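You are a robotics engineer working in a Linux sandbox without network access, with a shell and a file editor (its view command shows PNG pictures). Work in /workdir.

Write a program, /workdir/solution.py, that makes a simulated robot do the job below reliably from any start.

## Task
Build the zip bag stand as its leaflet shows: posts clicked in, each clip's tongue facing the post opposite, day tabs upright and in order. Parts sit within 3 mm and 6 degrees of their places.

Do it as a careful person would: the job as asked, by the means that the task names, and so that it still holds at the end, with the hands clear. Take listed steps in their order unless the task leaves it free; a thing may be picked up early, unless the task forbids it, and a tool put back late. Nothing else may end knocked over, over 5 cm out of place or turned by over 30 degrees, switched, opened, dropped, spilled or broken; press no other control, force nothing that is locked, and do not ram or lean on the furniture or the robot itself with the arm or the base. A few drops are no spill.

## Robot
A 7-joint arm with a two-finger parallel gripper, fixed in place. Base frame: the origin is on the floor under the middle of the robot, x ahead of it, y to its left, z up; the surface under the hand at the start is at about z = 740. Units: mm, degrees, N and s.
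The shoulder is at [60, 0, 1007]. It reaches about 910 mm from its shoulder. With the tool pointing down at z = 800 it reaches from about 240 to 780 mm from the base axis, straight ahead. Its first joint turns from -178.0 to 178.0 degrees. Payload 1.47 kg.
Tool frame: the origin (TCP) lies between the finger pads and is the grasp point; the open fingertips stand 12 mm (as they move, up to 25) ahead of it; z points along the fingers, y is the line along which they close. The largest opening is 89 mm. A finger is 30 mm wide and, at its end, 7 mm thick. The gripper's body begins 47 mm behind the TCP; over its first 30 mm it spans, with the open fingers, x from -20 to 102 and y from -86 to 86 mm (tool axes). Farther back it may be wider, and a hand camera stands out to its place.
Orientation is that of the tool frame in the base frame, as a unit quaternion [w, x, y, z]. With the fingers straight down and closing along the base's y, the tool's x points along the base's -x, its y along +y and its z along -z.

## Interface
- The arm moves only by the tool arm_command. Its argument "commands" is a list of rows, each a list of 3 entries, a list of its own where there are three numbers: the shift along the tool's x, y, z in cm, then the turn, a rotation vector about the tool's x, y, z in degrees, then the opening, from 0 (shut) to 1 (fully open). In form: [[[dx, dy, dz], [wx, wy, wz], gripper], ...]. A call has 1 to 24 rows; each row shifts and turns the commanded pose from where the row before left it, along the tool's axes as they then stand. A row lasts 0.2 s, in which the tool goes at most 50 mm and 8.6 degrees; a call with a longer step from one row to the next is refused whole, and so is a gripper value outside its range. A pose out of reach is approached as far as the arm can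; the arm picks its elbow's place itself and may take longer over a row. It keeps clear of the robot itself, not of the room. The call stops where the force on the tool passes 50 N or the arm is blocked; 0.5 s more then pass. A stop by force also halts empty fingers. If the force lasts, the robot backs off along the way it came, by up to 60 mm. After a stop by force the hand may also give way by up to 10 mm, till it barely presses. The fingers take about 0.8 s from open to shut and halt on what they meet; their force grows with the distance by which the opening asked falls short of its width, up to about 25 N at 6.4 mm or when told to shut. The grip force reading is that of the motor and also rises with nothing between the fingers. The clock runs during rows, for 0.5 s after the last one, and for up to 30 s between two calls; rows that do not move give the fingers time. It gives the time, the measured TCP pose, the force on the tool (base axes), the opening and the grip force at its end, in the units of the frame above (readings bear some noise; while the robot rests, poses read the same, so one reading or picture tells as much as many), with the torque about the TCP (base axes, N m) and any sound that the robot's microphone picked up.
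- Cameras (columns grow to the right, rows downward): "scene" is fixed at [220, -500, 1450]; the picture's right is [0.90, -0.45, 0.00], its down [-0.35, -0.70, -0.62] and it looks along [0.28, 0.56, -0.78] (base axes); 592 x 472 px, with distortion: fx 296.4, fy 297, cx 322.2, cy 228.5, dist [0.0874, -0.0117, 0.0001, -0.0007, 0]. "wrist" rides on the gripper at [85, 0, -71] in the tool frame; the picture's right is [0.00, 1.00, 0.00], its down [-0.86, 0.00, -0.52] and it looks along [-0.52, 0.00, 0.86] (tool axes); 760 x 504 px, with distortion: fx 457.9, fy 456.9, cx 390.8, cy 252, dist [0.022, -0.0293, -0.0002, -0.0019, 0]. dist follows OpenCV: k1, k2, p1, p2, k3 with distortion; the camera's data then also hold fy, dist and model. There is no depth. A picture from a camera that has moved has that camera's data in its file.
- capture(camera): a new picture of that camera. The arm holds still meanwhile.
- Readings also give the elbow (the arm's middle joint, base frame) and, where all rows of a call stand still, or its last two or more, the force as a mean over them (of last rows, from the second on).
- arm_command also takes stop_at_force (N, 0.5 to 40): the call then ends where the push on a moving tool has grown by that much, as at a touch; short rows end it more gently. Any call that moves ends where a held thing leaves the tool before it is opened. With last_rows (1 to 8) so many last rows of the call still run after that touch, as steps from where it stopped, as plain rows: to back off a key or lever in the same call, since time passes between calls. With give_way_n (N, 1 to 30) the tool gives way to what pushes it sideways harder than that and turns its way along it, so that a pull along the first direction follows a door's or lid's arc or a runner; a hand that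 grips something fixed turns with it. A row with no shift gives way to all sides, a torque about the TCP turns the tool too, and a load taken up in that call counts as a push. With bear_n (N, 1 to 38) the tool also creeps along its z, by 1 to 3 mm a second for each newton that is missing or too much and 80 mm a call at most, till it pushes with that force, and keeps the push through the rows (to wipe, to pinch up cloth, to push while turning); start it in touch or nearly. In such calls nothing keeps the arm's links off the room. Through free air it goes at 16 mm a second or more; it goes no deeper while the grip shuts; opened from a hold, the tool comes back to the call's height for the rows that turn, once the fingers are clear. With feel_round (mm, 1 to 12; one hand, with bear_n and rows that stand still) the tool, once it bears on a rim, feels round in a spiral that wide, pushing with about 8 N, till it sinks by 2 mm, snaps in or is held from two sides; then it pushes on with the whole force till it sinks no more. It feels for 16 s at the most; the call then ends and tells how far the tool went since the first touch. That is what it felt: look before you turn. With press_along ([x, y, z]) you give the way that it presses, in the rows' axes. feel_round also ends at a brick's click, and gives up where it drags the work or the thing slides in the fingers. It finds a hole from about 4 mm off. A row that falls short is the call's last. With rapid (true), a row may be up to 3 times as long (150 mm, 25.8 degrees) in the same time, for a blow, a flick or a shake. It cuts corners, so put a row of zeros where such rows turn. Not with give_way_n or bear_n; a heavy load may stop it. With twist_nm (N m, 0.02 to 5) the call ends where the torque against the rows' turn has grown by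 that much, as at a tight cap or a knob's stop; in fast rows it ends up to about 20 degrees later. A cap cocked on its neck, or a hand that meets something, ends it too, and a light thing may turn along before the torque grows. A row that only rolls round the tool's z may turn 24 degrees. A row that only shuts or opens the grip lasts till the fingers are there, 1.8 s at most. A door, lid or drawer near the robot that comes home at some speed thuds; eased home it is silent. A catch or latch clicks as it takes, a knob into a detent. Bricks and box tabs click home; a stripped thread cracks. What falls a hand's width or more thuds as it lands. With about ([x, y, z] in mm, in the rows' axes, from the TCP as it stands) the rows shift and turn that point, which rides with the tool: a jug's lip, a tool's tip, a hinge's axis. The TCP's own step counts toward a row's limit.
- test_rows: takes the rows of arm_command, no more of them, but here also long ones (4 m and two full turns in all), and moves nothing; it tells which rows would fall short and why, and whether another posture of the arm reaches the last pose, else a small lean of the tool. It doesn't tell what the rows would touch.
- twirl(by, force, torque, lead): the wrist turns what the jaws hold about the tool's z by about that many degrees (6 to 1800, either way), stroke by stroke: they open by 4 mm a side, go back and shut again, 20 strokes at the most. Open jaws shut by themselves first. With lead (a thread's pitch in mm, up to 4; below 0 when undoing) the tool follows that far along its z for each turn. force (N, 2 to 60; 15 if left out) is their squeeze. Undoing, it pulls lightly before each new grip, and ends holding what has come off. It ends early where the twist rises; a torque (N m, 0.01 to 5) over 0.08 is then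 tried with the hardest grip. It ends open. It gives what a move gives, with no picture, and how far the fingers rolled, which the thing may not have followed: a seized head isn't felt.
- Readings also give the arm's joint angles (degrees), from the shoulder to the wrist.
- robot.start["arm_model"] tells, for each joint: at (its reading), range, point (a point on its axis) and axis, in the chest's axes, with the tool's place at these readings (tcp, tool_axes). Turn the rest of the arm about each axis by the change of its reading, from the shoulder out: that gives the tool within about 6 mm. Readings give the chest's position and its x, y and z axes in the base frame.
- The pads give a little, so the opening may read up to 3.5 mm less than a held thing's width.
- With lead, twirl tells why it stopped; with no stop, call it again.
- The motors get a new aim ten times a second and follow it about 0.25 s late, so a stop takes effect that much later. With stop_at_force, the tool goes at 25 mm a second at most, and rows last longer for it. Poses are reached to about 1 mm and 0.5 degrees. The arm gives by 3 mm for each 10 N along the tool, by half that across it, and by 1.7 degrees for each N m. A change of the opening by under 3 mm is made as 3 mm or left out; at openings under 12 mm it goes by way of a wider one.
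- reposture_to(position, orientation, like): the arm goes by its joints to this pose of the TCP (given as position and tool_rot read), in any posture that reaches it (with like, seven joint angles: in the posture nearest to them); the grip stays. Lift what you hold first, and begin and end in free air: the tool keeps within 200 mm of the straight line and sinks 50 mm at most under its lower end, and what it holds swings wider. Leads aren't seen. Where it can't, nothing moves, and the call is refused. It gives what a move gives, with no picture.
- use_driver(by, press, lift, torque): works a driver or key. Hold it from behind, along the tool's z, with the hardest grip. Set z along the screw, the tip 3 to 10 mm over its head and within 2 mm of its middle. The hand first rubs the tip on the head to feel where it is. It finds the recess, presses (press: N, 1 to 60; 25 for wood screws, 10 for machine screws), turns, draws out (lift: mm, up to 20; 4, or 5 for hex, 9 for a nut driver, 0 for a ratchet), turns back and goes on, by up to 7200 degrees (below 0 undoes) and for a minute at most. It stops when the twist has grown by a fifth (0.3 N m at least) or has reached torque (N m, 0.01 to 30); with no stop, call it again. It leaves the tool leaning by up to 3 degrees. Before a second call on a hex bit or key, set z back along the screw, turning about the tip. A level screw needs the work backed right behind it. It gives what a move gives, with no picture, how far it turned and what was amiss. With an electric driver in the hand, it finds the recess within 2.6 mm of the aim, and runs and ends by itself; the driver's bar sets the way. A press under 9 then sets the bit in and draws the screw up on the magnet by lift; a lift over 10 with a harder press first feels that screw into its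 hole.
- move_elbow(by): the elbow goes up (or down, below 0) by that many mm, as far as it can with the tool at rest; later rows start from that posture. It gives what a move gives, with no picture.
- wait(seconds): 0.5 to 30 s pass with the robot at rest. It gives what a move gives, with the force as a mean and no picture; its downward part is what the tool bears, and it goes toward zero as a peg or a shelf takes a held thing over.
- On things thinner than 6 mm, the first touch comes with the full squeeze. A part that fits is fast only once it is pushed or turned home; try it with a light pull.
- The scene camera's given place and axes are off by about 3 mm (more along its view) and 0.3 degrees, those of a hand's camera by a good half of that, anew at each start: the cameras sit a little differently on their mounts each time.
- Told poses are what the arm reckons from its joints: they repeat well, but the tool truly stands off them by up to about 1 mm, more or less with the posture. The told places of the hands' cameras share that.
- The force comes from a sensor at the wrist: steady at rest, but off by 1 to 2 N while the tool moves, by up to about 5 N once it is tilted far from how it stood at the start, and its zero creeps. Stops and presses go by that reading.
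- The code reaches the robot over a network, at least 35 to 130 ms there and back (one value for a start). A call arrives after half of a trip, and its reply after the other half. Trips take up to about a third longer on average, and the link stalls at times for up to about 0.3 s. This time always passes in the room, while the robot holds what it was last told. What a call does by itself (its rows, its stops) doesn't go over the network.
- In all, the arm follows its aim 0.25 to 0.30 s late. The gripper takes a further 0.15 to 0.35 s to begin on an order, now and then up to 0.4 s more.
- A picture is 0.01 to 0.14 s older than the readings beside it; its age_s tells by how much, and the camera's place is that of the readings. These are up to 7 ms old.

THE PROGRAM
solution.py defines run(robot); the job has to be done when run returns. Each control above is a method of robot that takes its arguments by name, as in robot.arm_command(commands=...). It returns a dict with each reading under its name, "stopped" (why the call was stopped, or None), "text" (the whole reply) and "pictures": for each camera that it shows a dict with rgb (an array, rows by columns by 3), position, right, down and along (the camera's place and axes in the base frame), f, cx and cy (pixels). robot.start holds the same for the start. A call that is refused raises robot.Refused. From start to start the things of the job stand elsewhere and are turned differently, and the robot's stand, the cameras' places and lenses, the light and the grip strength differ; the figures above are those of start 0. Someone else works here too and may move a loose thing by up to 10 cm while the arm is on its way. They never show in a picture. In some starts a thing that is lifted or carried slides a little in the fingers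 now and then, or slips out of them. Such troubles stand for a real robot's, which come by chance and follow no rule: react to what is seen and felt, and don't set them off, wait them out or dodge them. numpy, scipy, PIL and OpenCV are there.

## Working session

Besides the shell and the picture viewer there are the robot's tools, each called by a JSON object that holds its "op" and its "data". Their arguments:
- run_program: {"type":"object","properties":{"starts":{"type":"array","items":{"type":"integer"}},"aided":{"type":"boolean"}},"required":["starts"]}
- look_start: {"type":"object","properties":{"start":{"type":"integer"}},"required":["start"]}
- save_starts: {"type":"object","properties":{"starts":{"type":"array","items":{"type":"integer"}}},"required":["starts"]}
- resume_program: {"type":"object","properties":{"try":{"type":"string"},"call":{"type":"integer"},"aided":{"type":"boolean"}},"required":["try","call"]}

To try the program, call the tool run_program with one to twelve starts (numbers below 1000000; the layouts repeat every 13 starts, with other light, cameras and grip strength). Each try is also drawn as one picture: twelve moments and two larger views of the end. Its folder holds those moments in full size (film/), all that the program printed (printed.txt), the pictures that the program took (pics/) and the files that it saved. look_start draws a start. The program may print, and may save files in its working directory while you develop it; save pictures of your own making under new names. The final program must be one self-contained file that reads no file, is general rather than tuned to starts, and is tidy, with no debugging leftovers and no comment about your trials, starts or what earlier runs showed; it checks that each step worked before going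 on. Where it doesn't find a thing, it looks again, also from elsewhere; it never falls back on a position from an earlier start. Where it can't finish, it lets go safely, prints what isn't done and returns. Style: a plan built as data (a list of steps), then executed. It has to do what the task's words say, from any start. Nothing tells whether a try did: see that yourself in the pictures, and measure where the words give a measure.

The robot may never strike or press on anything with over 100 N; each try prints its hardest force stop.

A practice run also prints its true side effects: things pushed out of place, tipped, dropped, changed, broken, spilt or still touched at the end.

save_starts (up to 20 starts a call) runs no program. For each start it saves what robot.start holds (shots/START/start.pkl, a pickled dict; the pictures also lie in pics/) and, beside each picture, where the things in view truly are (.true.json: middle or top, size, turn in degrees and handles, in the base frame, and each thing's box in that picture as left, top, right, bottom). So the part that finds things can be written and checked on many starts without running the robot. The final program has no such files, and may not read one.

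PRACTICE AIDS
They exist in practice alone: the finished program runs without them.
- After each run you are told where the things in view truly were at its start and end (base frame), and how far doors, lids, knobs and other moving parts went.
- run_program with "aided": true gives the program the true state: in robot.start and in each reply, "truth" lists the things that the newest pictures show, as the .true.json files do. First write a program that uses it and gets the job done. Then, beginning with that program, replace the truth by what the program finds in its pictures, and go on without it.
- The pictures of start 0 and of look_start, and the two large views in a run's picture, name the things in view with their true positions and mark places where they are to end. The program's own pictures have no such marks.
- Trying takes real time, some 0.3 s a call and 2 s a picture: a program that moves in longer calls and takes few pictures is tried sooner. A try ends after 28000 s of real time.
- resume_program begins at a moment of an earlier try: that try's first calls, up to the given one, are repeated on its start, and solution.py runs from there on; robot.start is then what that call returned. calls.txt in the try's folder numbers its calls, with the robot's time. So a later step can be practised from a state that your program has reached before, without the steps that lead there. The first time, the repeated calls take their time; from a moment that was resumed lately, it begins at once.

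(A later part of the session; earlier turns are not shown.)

```bash
cd /workdir; cat src/60_grasp*; cat dev/rep.py
```

```text
# ---------------------------------------------------------------- grasps

HOVER, CLEARING = 70, 100
COSTLIEST = 40
DEPTHS = (5, 7.5, 10, 14, 21, 34, 48)
MISFITS = sorted(itertools.product((0, -15, 15, -30, 30), (0, -7, 7, -14, 14)), key=lambda misfit: abs(misfit[0]) + 2 * abs(misfit[1]))
Grasp = namedtuple("Grasp", "thing pick hold goal width opening cost")


def lies_flat(shape, pose):
    """Whether a part lies so low that the fingertips have to touch what it lies on."""
    return shape in TABS and abs(pose[2, 1]) > 0.99


def holds(shape, pose, axis, width, fineness):
    """The tool's poses, in a part's frame, at which the pads hold the part across one of its axes.

    The part lies at the given pose. The middles of the pads' contacts and the holds' costs come with them.
    """
    closing, flat = np.eye(3)[axis], lies_flat(shape, pose)
    upward = np.abs(pose[2, :3]).argmax()
    down = -np.eye(3)[upward] * np.sign(pose[2, upward])
    level = frame(axes=np.array([np.cross(closing, down), closing, down]).T)
    solids, skin = placed(inverse(level), shape.solids), placed(inverse(level), shape.skin)
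    face = grid(spaced(skin[:, 0].min(), skin[:, 0].max(), 1.5), [0], spaced(skin[:, 2].min(), skin[:, 2].max(), 1.5))
    face = face[(outside(face + (width / 2 - 0.3) * Y, solids) < 0) & (outside(face + (width / 2 + 0.3) * Y, solids) > 0)]
    offsets = np.linspace(face[:, 0].min() - 8, face[:, 0].max() + 8, 16 * fineness + 1)
    tilt, offset, depth = grid(np.linspace(-75, 75, 10 * fineness + 1), offsets, DEPTHS).T

    def tool():
        height = face[:, 2].min() + depth - 15 * np.abs(np.sin(np.radians(tilt)))
        return frame(np.c_[offset, 0 * offset, height]) @ spin(Y, tilt) @ frame(-fingertip(width) * Z)

    lowest = placed(pose @ level @ tool(), fingers(width)[:2].reshape(-1, 3))[..., 2].min(1)
    ground = max(TABLE, placed(pose, shape.corners)[:, 2].min()) + (0 if flat else 1.5)
    depth = depth - np.maximum(0, ground - lowest) / abs(pose[2, upward])
    tilt, offset, depth = np.unique(np.round(np.c_[tilt, offset, depth], 2), axis=0).T
    tools = tool()

    def between_pads(points, margin):
        x, _, z = np.moveaxis(np.float32(placed(inverse(tools), points)), -1, 0)
        return (np.abs(x) < 15 + margin) & (z < fingertip(width) + margin) & (z > fingertip(width) - 36 - 4 * margin)

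    touched = between_pads(face, 0)
    area = 1.5 ** 2 * touched.sum(1)
    contacts = touched @ face / np.maximum(1, touched.sum(1, keepdims=True))
    needed = 12 if flat else 70
    usable = (area > needed) & ~between_pads(skin[np.abs(skin[:, 1]) > width / 2 + 0.5], 3).any(1)
    lever = np.linalg.norm(contacts, axis=1) / (shape.radius + 15)
    costs = (1.85 * needed / (area + 1)) ** 2 + 2 * lever ** 2 + 1.5 * ((axis, width) != shape.grips[0])
    tools, contacts, costs = level @ tools[usable], placed(level, contacts[usable]), costs[usable]
    tools, contacts, costs = np.vstack([tools, tools @ HALF_TURN]), np.vstack([contacts, contacts]), np.r_[costs, costs]
    costs += (62 / np.linalg.norm(((tools @ CAMERA)[:, :3, 3] - contacts)[:, :2], axis=1)) ** 4
    centres, radii = hand_balls(width, 8)
    free = Obstacles(shape.skin, -np.inf).gap(placed(tools, centres), radii, 4) >= 4
    return tools[free], contacts[free], costs[free]


def lean(tools):
    """What it costs that the fingers do not point straight down."""
    return (np.degrees(np.arccos(np.clip(-tools[..., 2, 2], -1, 1))) / 55) ** 4


def looks_down(tools):
    """Whether the hand camera shows what lies under the tool."""
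    return (tools @ CAMERA)[..., 2, 2] < -0.47


def in_sight(tools, places, obstacles):
    """Whether the hand camera shows a part over its place, with nothing close in front of the lens."""
    eyes = (tools @ CAMERA)[:, :3, 3]
    sight = np.linspace(eyes, (eyes + places) / 2, 5, axis=1) + 30 * Z
    return looks_down(tools) & (obstacles.gap(sight, np.full(5, 15), 1) > 0)


def crowding(tools, width, *obstacles):
    """What it costs that the hand has little room; infinite where it has none. The fingers' ends need less than the rest."""
    (tips, tip_radii), (rest, rest_radii) = hand_balls(width, 0, 4), hand_balls(width, 4)
    room = np.min([some.gap(placed(tools, tips), tip_radii, 6) for some in obstacles], axis=0)
    fits = room > 0.3
    room[fits] = np.minimum(room[fits], obstacles[0].room(placed(tools[fits], rest), rest_radii, 12) / 2)
    return np.where(room > 0.3, ((6 - room) / 3) ** 2, np.inf)


def hazard(tools, width, hazards):
    """What it costs that the hand comes near things that it might knock over."""
    centres, radii = hand_balls(width)
    return ((10 - hazards.gap(placed(tools, centres), radii, 10)) / 2.8) ** 2


def discredit(tools, failures, vicinity):
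    """What it costs that a pose has failed before, or another in its vicinity."""
    return sum(4 * ((distance < 15) & (angle < 20)) + 1.5 * (distance < vicinity)
               for distance, angle in (apart(tools, failure) for failure in failures))


def way_up_is_free(tool, width, lift, obstacles):
    centres, radii = hand_balls(width)
    return obstacles.gap(placed(raised(tool, np.arange(6.0, lift + 6, 6)), centres), radii, 1).min() > 0.2


def placings(tools, width, goals, obstacles, kinematics):
    """What it costs to set a part at each of the goal poses: a table with a row for each hold."""
    puts = goals @ tools[:, None]
    costs = np.where((puts[..., 2, 2] < -0.2) & kinematics.in_reach(raised(puts, CLEARING)), lean(puts), np.inf)
    costs[placed(puts, fingers(width)[:2].reshape(-1, 3))[..., 2].min(-1) < TABLE + 1] = np.inf
    for opening in (width + 10, width):
        some = np.isfinite(costs)
        costs[some] += crowding(puts[some], opening, obstacles) / 2
    some = np.isfinite(costs)
    costs[some] += 5 * ~in_sight(puts[some], goals[np.nonzero(some)[1], :3, 3], obstacles)
    return costs


def plan_grasp(thing, goals, world, arm, limit=COSTLIEST, fineness=1, tolls=0):
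    """The cheapest grasp, under the limit, that takes a part from where it lies to one of the goal poses, each with its toll.

    The fingers may meet the part a little askew and turn it as they shut. Each failure nearby makes room count for more.
    """
    shape, pose, kinematics, best = thing.shape, thing.pose, arm.kinematics, None
    others, own = world.obstacles([thing]), Obstacles(thing.skin, TABLE)
    wariness = 1 + sum(apart(pose, failure)[0] < shape.radius + 30 for failure in world.failed_grasps)
    slack = 3 if lies_flat(shape, pose) else 0
    centres, radii = balls(shape.solids)
    free = others.tree.query(placed(pose, centres))[0] > radii + 2
    if shape in TABS and pose[2, 2] > 0.9:
        tolls = tolls + 3 * (goals[:, :3, 1] @ pose[:3, 1] < 0)
    for axis, width in shape.grips:
        if abs(pose[2, axis]) > 0.5:
            continue
        tools, contacts, hold_costs = holds(shape, pose, axis, width, fineness)
        table = hold_costs[:, None] + placings(tools, width, goals, others, kinematics) + tolls
        some = (table < limit).any(1)
        tools, pivots, table = tools[some], frame(placed(pose, contacts[some])), table[some]
        costs = table.min(1, initial=np.inf)
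        for (skew, roll), gap in itertools.product(MISFITS, (7, 3)):
            misfit = (skew / 15) ** 2 + abs(roll) / 5 + 1.5 * bool(skew) + bool(roll)
            opening = width / np.cos(np.radians(skew)) + np.tan(np.radians(np.abs([skew, roll]))) @ [36, 14] + 2 * gap
            if costs.min(initial=np.inf) + misfit > limit or opening > WIDEST:
                continue
            settled = pivots @ spin(Z, skew) @ spin(np.cross(pose[:3, axis], Z), roll) @ inverse(pivots) @ pose
            tips = np.vstack([fingers(width)[:2], fingers(opening)[:2]]).reshape(-1, 3)
            rise = np.maximum(0, TABLE + 1.3 - slack - placed(settled @ tools, tips)[..., 2].min(1))
            picks = raised(settled @ tools, rise)
            totals = costs + lean(picks) + rise / 3 + misfit + discredit(picks, world.failed_grasps, shape.radius + 10)
            some = np.nonzero((totals < limit) & (rise < 6) & kinematics.in_reach(raised(picks, HOVER)))[0]
            totals[some] += wariness * crowding(raised(picks[some], slack), opening, others, own)
            some = some[totals[some] < limit]
            if skew or roll:
                some = some[others.gap(placed(settled[some], centres[free]), radii[free], 1) > 0]
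            totals[some] += crowding(raised(picks[some], slack), width, others) / 4 + hazard(picks[some], opening, world.hazards)
            for index in some[np.argsort(totals[some])][:12]:
                if totals[index] < limit and way_up_is_free(picks[index], opening, HOVER, others):
                    posture, strain = kinematics.column(picks[index], HOVER, others, arm.joints)
                    for goal in np.argsort(table[index])[:4]:
                        put, total = goals[goal] @ tools[index], totals[index] + table[index, goal] - costs[index] + strain - 2
                        if total + 1 < limit and way_up_is_free(put, width + 10, CLEARING, others):
                            total += kinematics.column(put, CLEARING, others, posture)[1]
                            if total < limit:
                                hold = inverse(settled[index]) @ picks[index]
                                best, limit = Grasp(thing, picks[index], hold, goals[goal], width, opening, total), total - 0.2
    return best


def level_shifts(distances):
    return np.vstack([distance * rotation(Z, np.arange(0.0, 360, 30))[:, 0] for distance in distances])


# ---------------------------------------------------------------- nudges

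Nudge = namedtuple("Nudge", "tool shift on_top place")
POKES = np.array([spin(Z, yaw) @ spin(X, 180) @ spin(Y, tilt) @ spin(X, roll) @ frame((15 * np.sign(tilt), -7 * np.sign(roll), -fingertip(0)))
                  for yaw, tilt, roll in grid(range(0, 360, 30), (0, -25, 25, -45, 45, -60, 60), (0, -20, 20))])


def shoved(thing, point, shift):
    """The poses through which a part goes when a point on its side is pushed by a level shift."""
    poses, inertia = [thing.pose], dot(thing.shape.skin, thing.shape.skin).mean()
    for here, there in itertools.pairwise(np.linspace(point, point + shift, 13)):
        lever = (here - poses[-1][:3, 3]) * [1, 1, 0]
        turn = np.degrees(np.cross(lever, there - here)[2] / (lever @ lever + inertia))
        poses.append(frame(there) @ spin(Z, turn) @ frame(-here) @ poses[-1])
    return np.array(poses)


def pokes(thing, points, away):
    """The poses in which the shut fingers stand just clear of a part, backed away from points on it by one of the given shifts."""
    tools, (centres, radii) = (frame(points)[:, None] @ POKES).reshape(-1, 4, 4), hand_balls(0, 0, 8)
    backed = frame(away)[:, None] @ tools
    clear = Obstacles(thing.skin, TABLE).gap(placed(backed, centres), radii, 2) >= 2
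    return backed[clear.argmax(0), np.arange(len(tools))][clear.any(0)]


def ways_to_move(thing):
    """The part's paths when it is drawn along by its top or pushed at a side, each with the fingers' shift and first poses."""
    points, normals = placed(thing.pose, thing.shape.patches), turned(thing.pose, thing.shape.patch_normals)
    inner = cKDTree(thing.shape.edges).query(thing.shape.patches)[0] > 4.5
    tops, ground = points[inner & (normals[:, 2] > 0.7) & ~thing.shape.patch_dark], thing.solids[..., 2].min()
    if len(tops):
        tools = pokes(thing, tops[np.linspace(0, len(tops) - 1, 12).astype(int)], [3 * Z])
        for shift in level_shifts((25, 50, 80, 120)):
            yield frame(np.linspace(0 * shift, shift, 13)) @ thing.pose, shift, True, tools
    sides = np.nonzero((np.abs(normals[:, 2]) < 0.1) & (np.abs(points[:, 2] - ground - 9) < 3))[0]
    for index in sides[np.linspace(0, len(sides) - 1, min(20, len(sides))).astype(int)] if abs(thing.pose[2, 2]) < 0.1 else []:
        point, away = np.r_[points[index, :2], ground + 3], unit(normals[index] * [1, 1, 0])
        tools = pokes(thing, point[None], np.arange(3, 45, 3)[:, None] * away)
        for length in (25, 45, 65):
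            yield shoved(thing, point, -length * away), -(length + 3) * away, False, tools


def plan_nudge(thing, world, arm, limit):
    """The cheapest way, under the limit, in which the shut fingers can move a part to where it is easy to take."""
    shape, kinematics, others, best = thing.shape, arm.kinematics, world.obstacles([thing]), None
    hollow, (centres, radii), options = world.obstacles([thing], hollow=True), balls(shape.solids, 4), []
    grips = [(width, holds(shape, thing.pose, axis, width, 1)) for axis, width in shape.grips if abs(thing.pose[2, axis]) < 0.5]
    for path, shift, on_top, tools in ways_to_move(thing):
        spheres = placed(raised(path, 3), centres)
        gaps, place = hollow.gap(spheres, radii, 0.5), path[-1, :3, 3]
        if gaps.min() > gaps[0] - 1 and place[0] > 340:
            cost = COSTLIEST + np.linalg.norm(place[:2] - arm.HOME) / 25
            for width, (grip, _, hold_costs) in grips:
                picks = path[-1] @ grip
                spare = sum(kinematics.in_reach(raised(frame(further * unit(place * [1, 1, 0])) @ picks, HOVER)) for further in (4, 14, 25))
                picks, costs = picks[spare > 0], (hold_costs + 1.5 * (3 - spare))[spare > 0]
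                cost = (costs + lean(picks) + crowding(raised(picks, 2), width + 14, others)
                        + hazard(picks, width + 14, world.hazards)).min(initial=cost)
            nearness = 12 - world.hazards.gap(spheres, radii, 12)
            options.append((cost + (nearness.max() - nearness[0]) / 2 - np.linalg.norm(shift) / 100, shift, on_top, tools, place))
    for gain, shift, on_top, tools, place in sorted(options, key=lambda option: option[0])[:30]:
        levers = np.linalg.norm((placed(tools, fingertip(0) * Z[None])[:, 0] - thing.place)[:, :2], axis=1) / shape.radius
        totals = gain + lean(tools) + 3 * np.abs(tools[:, 2, 1]) + (3 + 3 * levers if on_top else 1) + discredit(tools, world.failed_grasps, 0)
        ways = frame(np.linspace(0 * shift, shift, 7))[:, None] @ tools
        some = np.nonzero(kinematics.in_reach(raised(ways, HOVER)).all(0))[0]
        for way in ways:
            some = some[totals[some] < limit]
            totals[some] += (crowding(way[some], 0, others) + hazard(way[some], 0, world.hazards)) / 3
        for index in some[np.argsort(totals[some])][:10]:
            ends, total = ways[[0, -1], index], totals[index]
            if total < limit and all(way_up_is_free(end, 0, HOVER, others) for end in ends):
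                total += max(kinematics.column(end, HOVER, others, arm.joints)[1] for end in ends)
                if total < limit:
                    best, limit = Nudge(tools[index], shift, on_top, place), total - 0.5
    return best
"""Short report of runs: python3 dev/rep.py 013"""
import sys,glob,re
for run in sorted(glob.glob(f'/workdir/runs/{sys.argv[1]}*'),key=lambda r:int(r.split('start')[1])):
    L=open(run+'/log.txt').read().split('\n'); step=''; out=[]; n=lambda k:sum(k in l for l in L)
    for l in L:
        m=re.search('======== (.*) cpu',l)
        if m: step=m.group(1)
        big=False
        m=re.search(r'measure_grip -> .* d\[(.*)\] r\[(.*)\]',l)
        if m: big=max(abs(float(x)) for x in m.group(1).split(','))>3.5 or abs(float(m.group(2).split(',')[1]))>6
        if big or any(k in l for k in ('SETBACK','left the tool','Traceback','Error','FAILED',' press ',' False sup','plan_nudge','INJECT','TRIAL','find_stray ->','blocked','passed')) or ('rescan ->' in l and '{}' not in l) or ('survey ->' in l and '-> {}' not in l):
            out.append('   '+step+': '+re.sub(' +',' ',l.strip())[:150].split(' ',1)[1])
    print(run.split('/')[-1],[re.sub(' +',' ',l) for l in L if 'END' in l],'relays',n('RELAY'),'feel_round',n('feel_round ->'),'refused',n('refused'),'snaps',n('snap'))
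    print('\n'.join(out[:int(sys.argv[2]) if len(sys.argv)>2 else 14]+['   ... %d in all'%len(out)]*(len(out)>14)))
```

```bash
cd /workdir; cp -r src tmp/src_v7; awk 'length>120{print FILENAME":"FNR": "$0}' src/*.py | sed 's#src/##' ; python3 -c "import black" ; python3 -c "import pyflakes"; cat dev/ed.py
```

```text
10_geometry.py:193: RINGS, RACK_SOCKETS, HOLDER_SLOTS = grid(COLUMNS, [0], [0]), grid((-29, 29), (-52, 0, 52), [0]), grid([0], (-38, 0, 38), [0])
10_geometry.py:205:              twins=[HALF_TURN], doubles=[spin(Y, 180)], rests=[spin(X, 92.3), SAME, spin(Y, 93.1)], grips=[(0, 22), (1, 12)],
10_geometry.py:207: RAIL = Shape("rail", "grey", [block(33.6, 23.6, 14, at) for at in RINGS] + [block(81.4, 14, 14, (x, 0, 0)) for x in (-57.5, 57.5)],
10_geometry.py:214:              rests=[SAME, spin(X, 180), spin(X, 90), spin(X, -90), spin(Y, 90), spin(Y, -90)], grips=[(0, 28.7), (1, 26.6), (2, 27)],
20_hand.py:17:     return np.array([block(across, sorted(side * (width / 2 + np.array([inner, outer]))), fingertip(width) + np.array([back, front]))
20_hand.py:23:     body = [block(40, max(102, width + 84), (-100, -47)), block(76, 104, (-153, -77)), block((-66, -34), 50, (-140, -86)),
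30_vision.py:35:         self.lens = np.array([[picture["f"], 0, picture["cx"]], [0, picture.get("fy", picture["f"]), picture["cy"]], [0, 0, 1]])
30_vision.py:37:         maps = cv2.initUndistortRectifyMap(self.lens, np.float64(picture.get("dist", [0] * 5)), None, self.lens, self.size, cv2.CV_32FC1)
30_vision.py:38:         self.rgb = cv2.GaussianBlur(cv2.remap(picture["rgb"], *maps, cv2.INTER_CUBIC, borderMode=cv2.BORDER_REPLICATE), (0, 0), 0.7)
30_vision.py:102:             self.edge_field = np.uint8(128.5 + 127 * field / np.maximum(1, np.linalg.norm(field, axis=2, keepdims=True)))
30_vision.py:109:         before, middle, after = (np.float32(lookup(self.rgb, lines + shift * tangents[:, None])) for shift in (-1.5, 0, 1.5))
30_vision.py:114:         peaks = (here >= left) & (here > right) & (here > floor) & (np.linalg.norm(after - before, axis=2)[:, 2:-2] < 1.3 * here)
30_vision.py:145:         step = np.linalg.solve(weighted @ slopes + np.diag(2.0 / spread ** 2), weighted @ offsets - 2 * so_far / spread ** 2)
30_vision.py:201:                 block[:, :13] = -np.hstack([levers(slopes, points, view.tool) @ view.sway, levers(slopes, points, view.pose)])
30_vision.py:231:     coloured = [lookup(cv2.dilate(np.uint8(tinted(view.rgb, tint)), np.ones((5, 5))), view.project(points)[None])[0] for view in views]
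30_vision.py:250:                 field, rgb, clear = (cv2.warpPerspective(image, warp, tuple(map(int, last - first)), flags=cv2.INTER_LINEAR | cv2.WARP_INVERSE_MAP)
30_vision.py:252:                 x, y = (np.float32(corner[k] + step * np.arange(last[k] - first[k]) - view.eye[k]) / reach for k in (0, 1))
30_vision.py:254:                 total[first[1]:last[1], first[0]:last[0]] += np.dstack([np.float32(field) / 127 - 128 / 127, rgb, clear]) * weight[..., None]
30_vision.py:264:     """Likely poses of a shape that lies as in the rest pose, in an area and outside the taken blocks; the best first."""
30_vision.py:282:         scores = dot(sheet.at(field, placed(poses, points[some])), np.stack([np.cos(doubled), np.sin(doubled)], -1)).mean(1)
30_vision.py:288:         poses = frame(spots, rotation(Z, np.degrees(across - headings[anchor]) + flip)) @ frame(-points[anchor] * [1, 1, 0])
30_vision.py:321:             agreement += weight * np.clip((field[..., 0] * headings[:, :1] + field[..., 1] * headings[:, 1:]) / 100, 0, 1)
30_vision.py:335:     """Likely poses of a shape that may lie in any way, by how well its upper edges run through a cloud; the best first."""
30_vision.py:355:             poses = poses[np.linalg.norm(placed(poses, shape.corners) - placed(poses[0], shape.corners), axis=2).max(1) > 8]
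30_vision.py:365:     poses = along(lines.mean(1), unit(lines[:, 1] - lines[:, 0])) @ inverse(along(shape.edges[samples], shape.tangents[samples]))
30_vision.py:369:             nudges = chance.normal(0, size, (60, 6)) * np.repeat([0.7, 40 / shape.radius], 3) * (np.arange(60) > 0)[:, None]
40_world.py:88:     """The kit's things, the walls, and the edges of all other things: as clutter now, and as scenery at the first look."""
40_world.py:96:         """The room beneath the clutter's edges counts as filled, and what is tall enough to be knocked over as a hazard."""
40_world.py:138:         """Fences the table off where the green wall or the unseen begins, wider at the height of sills, and on past the robot."""
40_world.py:150:             fence += [np.c_[sheet.low + np.c_[columns, rows][::2] * sheet.step, np.full(len(rows), height)[::2]] for height in heights]
40_world.py:211:                     poses = proposals(shape, raised(shape.rests[rest], TABLE + height), views, wider, 2 * count + 4, taken)
40_world.py:228:         """The places at which most unexplained points gather that stand out well and have the tint of a lacking part."""
40_world.py:232:             cloud = cloud[sum(tint_share(cloud, shape.tint, views) for shape in self.lacking) * np.ones(len(cloud)) > 0.6]
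50_arm.py:40:     between = a * outer + b * inner + side[:, None] * np.sqrt(dot(end, end)[..., None] - a ** 2 - b ** 2 + 0j) * np.cross(outer, inner)
50_arm.py:84:         return np.hypot(np.hypot(shoulder[..., 0], shoulder[..., 1]) - np.hypot(*wrist[:2]), shoulder[..., 2] - wrist[2]) < self.span
50_arm.py:108:         """How awkward postures are: near the joints' limits, rolled, nearly singular, missed before or with the elbow ill placed."""
50_arm.py:115:                 + np.maximum(0, 1250 - elbow[:, 2]) / 150 + 50 * (elbow[:, 2] < 1000) + np.maximum(0, 10 - elbow[:, 0]) / 25
50_arm.py:123:             costs = (self.strain(upper) + self.strain(lower)[nearest]) / 2 + (steps / 50) ** 2 + np.abs(upper - near).max(1) / 300
50_arm.py:222:         """How much room the hand's spheres and the forearm have in each posture. The tool has to stay over what is mapped."""
50_arm.py:224:         room = obstacles.room(np.concatenate([placed(poses, body[0]), links], -2), np.r_[body[1], Kinematics.LINK_RADII], 30)
50_arm.py:228:         """Whether the straight way between two postures keeps a margin; near its ends it may be as close as they are."""
50_arm.py:230:         length = np.linalg.norm(np.diff(np.concatenate([placed(poses, body[0]), links], 1), axis=0), axis=2).max(1).sum()
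50_arm.py:232:         room, growth = self.room(np.linspace(start, end, count), body, obstacles), 0.1 * np.linspace(0, length, count) - 3
50_arm.py:242:                 option = options[(np.linalg.norm(options - posture, axis=1) + 10 * self.kinematics.strain(options)).argmin()]
50_arm.py:254:         """The shortest chain of postures from here to the goal whose legs are all clear, by the widest margin that serves."""
50_arm.py:258:         usual = [start, goal] + [node for near in (start, goal, (start + goal) / 2) for node in self.waypoints(near, body, obstacles)]
50_arm.py:260:             nodes = np.array(usual + list(self.detours(np.linspace(start, goal, 5), body, obstacles) if roundabout else []))
60_grasp.py:8: MISFITS = sorted(itertools.product((0, -15, 15, -30, 30), (0, -7, 7, -14, 14)), key=lambda misfit: abs(misfit[0]) + 2 * abs(misfit[1]))
60_grasp.py:28:     face = face[(outside(face + (width / 2 - 0.3) * Y, solids) < 0) & (outside(face + (width / 2 + 0.3) * Y, solids) > 0)]
60_grasp.py:79:     """What it costs that the hand has little room; infinite where it has none. The fingers' ends need less than the rest."""
60_grasp.py:118:     """The cheapest grasp, under the limit, that takes a part from where it lies to one of the goal poses, each with its toll.
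60_grasp.py:120:     The fingers may meet the part a little askew and turn it as they shut. Each failure nearby makes room count for more.
60_grasp.py:153:             totals[some] += crowding(raised(picks[some], slack), width, others) / 4 + hazard(picks[some], opening, world.hazards)
60_grasp.py:158:                         put, total = goals[goal] @ tools[index], totals[index] + table[index, goal] - costs[index] + strain - 2
60_grasp.py:163:                                 best, limit = Grasp(thing, picks[index], hold, goals[goal], width, opening, total), total - 0.2
60_grasp.py:174: POKES = np.array([spin(Z, yaw) @ spin(X, 180) @ spin(Y, tilt) @ spin(X, roll) @ frame((15 * np.sign(tilt), -7 * np.sign(roll), -fingertip(0)))
60_grasp.py:189:     """The poses in which the shut fingers stand just clear of a part, backed away from points on it by one of the given shifts."""
60_grasp.py:197:     """The part's paths when it is drawn along by its top or pushed at a side, each with the fingers' shift and first poses."""
60_grasp.py:206:     for index in sides[np.linspace(0, len(sides) - 1, min(20, len(sides))).astype(int)] if abs(thing.pose[2, 2]) < 0.1 else []:
60_grasp.py:217:     grips = [(width, holds(shape, thing.pose, axis, width, 1)) for axis, width in shape.grips if abs(thing.pose[2, axis]) < 0.5]
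60_grasp.py:225:                 spare = sum(kinematics.in_reach(raised(frame(further * unit(place * [1, 1, 0])) @ picks, HOVER)) for further in (4, 14, 25))
60_grasp.py:230:             options.append((cost + (nearness.max() - nearness[0]) / 2 - np.linalg.norm(shift) / 100, shift, on_top, tools, place))
60_grasp.py:232:         levers = np.linalg.norm((placed(tools, fingertip(0) * Z[None])[:, 0] - thing.place)[:, :2], axis=1) / shape.radius
60_grasp.py:233:         totals = gain + lean(tools) + 3 * np.abs(tools[:, 2, 1]) + (3 + 3 * levers if on_top else 1) + discredit(tools, world.failed_grasps, 0)
70_build.py:81:         """Takes a picture from an eye point, with the picture's top towards a heading; None if the hand cannot get there."""
70_build.py:96:         views = [self.look(target + distance * rotation(Z, heading) @ [0.5, 0, 0.87], target, heading, obstacles) for heading in headings]
70_build.py:157:                 if thing.shape in world.lacking and all(apart(thing.pose, other.pose)[0] > 10 for other in world.all(thing.shape)):
70_build.py:171:         others = np.vstack([world.solids(world.base.pose, [world.base, self.held] + world.built), placed(self.arm.pose, self.load)])
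70_build.py:189:         """The poses in which a part may be laid down on a free spot, by its rests, its turns and its twins. Tabs lie flat."""
70_build.py:200:         onward = [plan_grasp(Thing(step.shape, pose), self.goals(step), world, arm, 10) for pose in layings[:, :, 0].reshape(-1, 4, 4)]
70_build.py:206:             best = plan_grasp(part, layings[some], world, arm, best.cost - 0.5 if best else limit, fineness, tolls[some]) or best
70_build.py:210:         """The best grasp of any of the parts, and whether it leads straight to the seat. Awkward ones are sought more finely."""
70_build.py:214:                 grasp = plan_grasp(part, self.goals(step), self.world, self.arm, best.cost - 0.5 if best else COSTLIEST, fineness)
70_build.py:226:         Parts by the base go first, as the growing stand hems them in. Where all grasps are bad, a part is moved into the open.
70_build.py:292:         """Raises the held part, first drawing it out from under anything that might overhang it. One that catches is put back."""
70_build.py:326:         slides = sorted(grid((0, -7, 7), (0, -7, 7), (0, -12, 12, -25, 25, -45, 45)), key=lambda slide: np.abs(slide).sum())
70_build.py:330:             match = fit(shape, guess, [view], others, SLIDING if firm else IN_HAND, view.tool[:3, :3], (3, 2, 1.2, 0.8, 0.6))
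70_build.py:364:             goal = raised(goal, TABLE - np.vstack([placed(goal, thing.shape.corners), placed(put, fingers(0)[0])])[:, 2].min())
70_build.py:415:         """Slides the held part down, feeling round for the way if it catches. Returns the seat's pose if it got well in."""
70_build.py:427:         """Slides the held part into its seat, pushes it home and lets it go. One that jams is drawn out, if it comes freely."""
70_build.py:450:         """Moves the held tab off the wall of its slot, which would tip it as it is let go; calm is the force in free air."""
70_build.py:479:         """Whether a pose is that of a step's seat, as nearly as pictures can tell. A leaning tab may yet lean further."""
70_build.py:533:         """Works through the plan, taking it up again after each setback, till all is checked or too much has gone wrong."""
def sub(f,a,b,n=1):
    s=open(f).read(); assert s.count(a)>=1,(f,a); open(f,'w').write(s.replace(a,b,n))
def between(f,a,b,new):
    s=open(f).read(); i=s.index(a); j=s.index(b,i) if b else len(s); open(f,'w').write(s[:i]+new+s[j:])
G,H,V,W,A,P,B=['/workdir/src/%s.py'%n for n in '10_geometry 20_hand 30_vision 40_world 50_arm 60_grasp 70_build'.split()]Traceback (most recent call last):
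  File "<string>", line 1, in <module>
    import black
ModuleNotFoundError: No module named 'black'
Traceback (most recent call last):
  File "<string>", line 1, in <module>
    import pyflakes
ModuleNotFoundError: No module named 'pyflakes'
```

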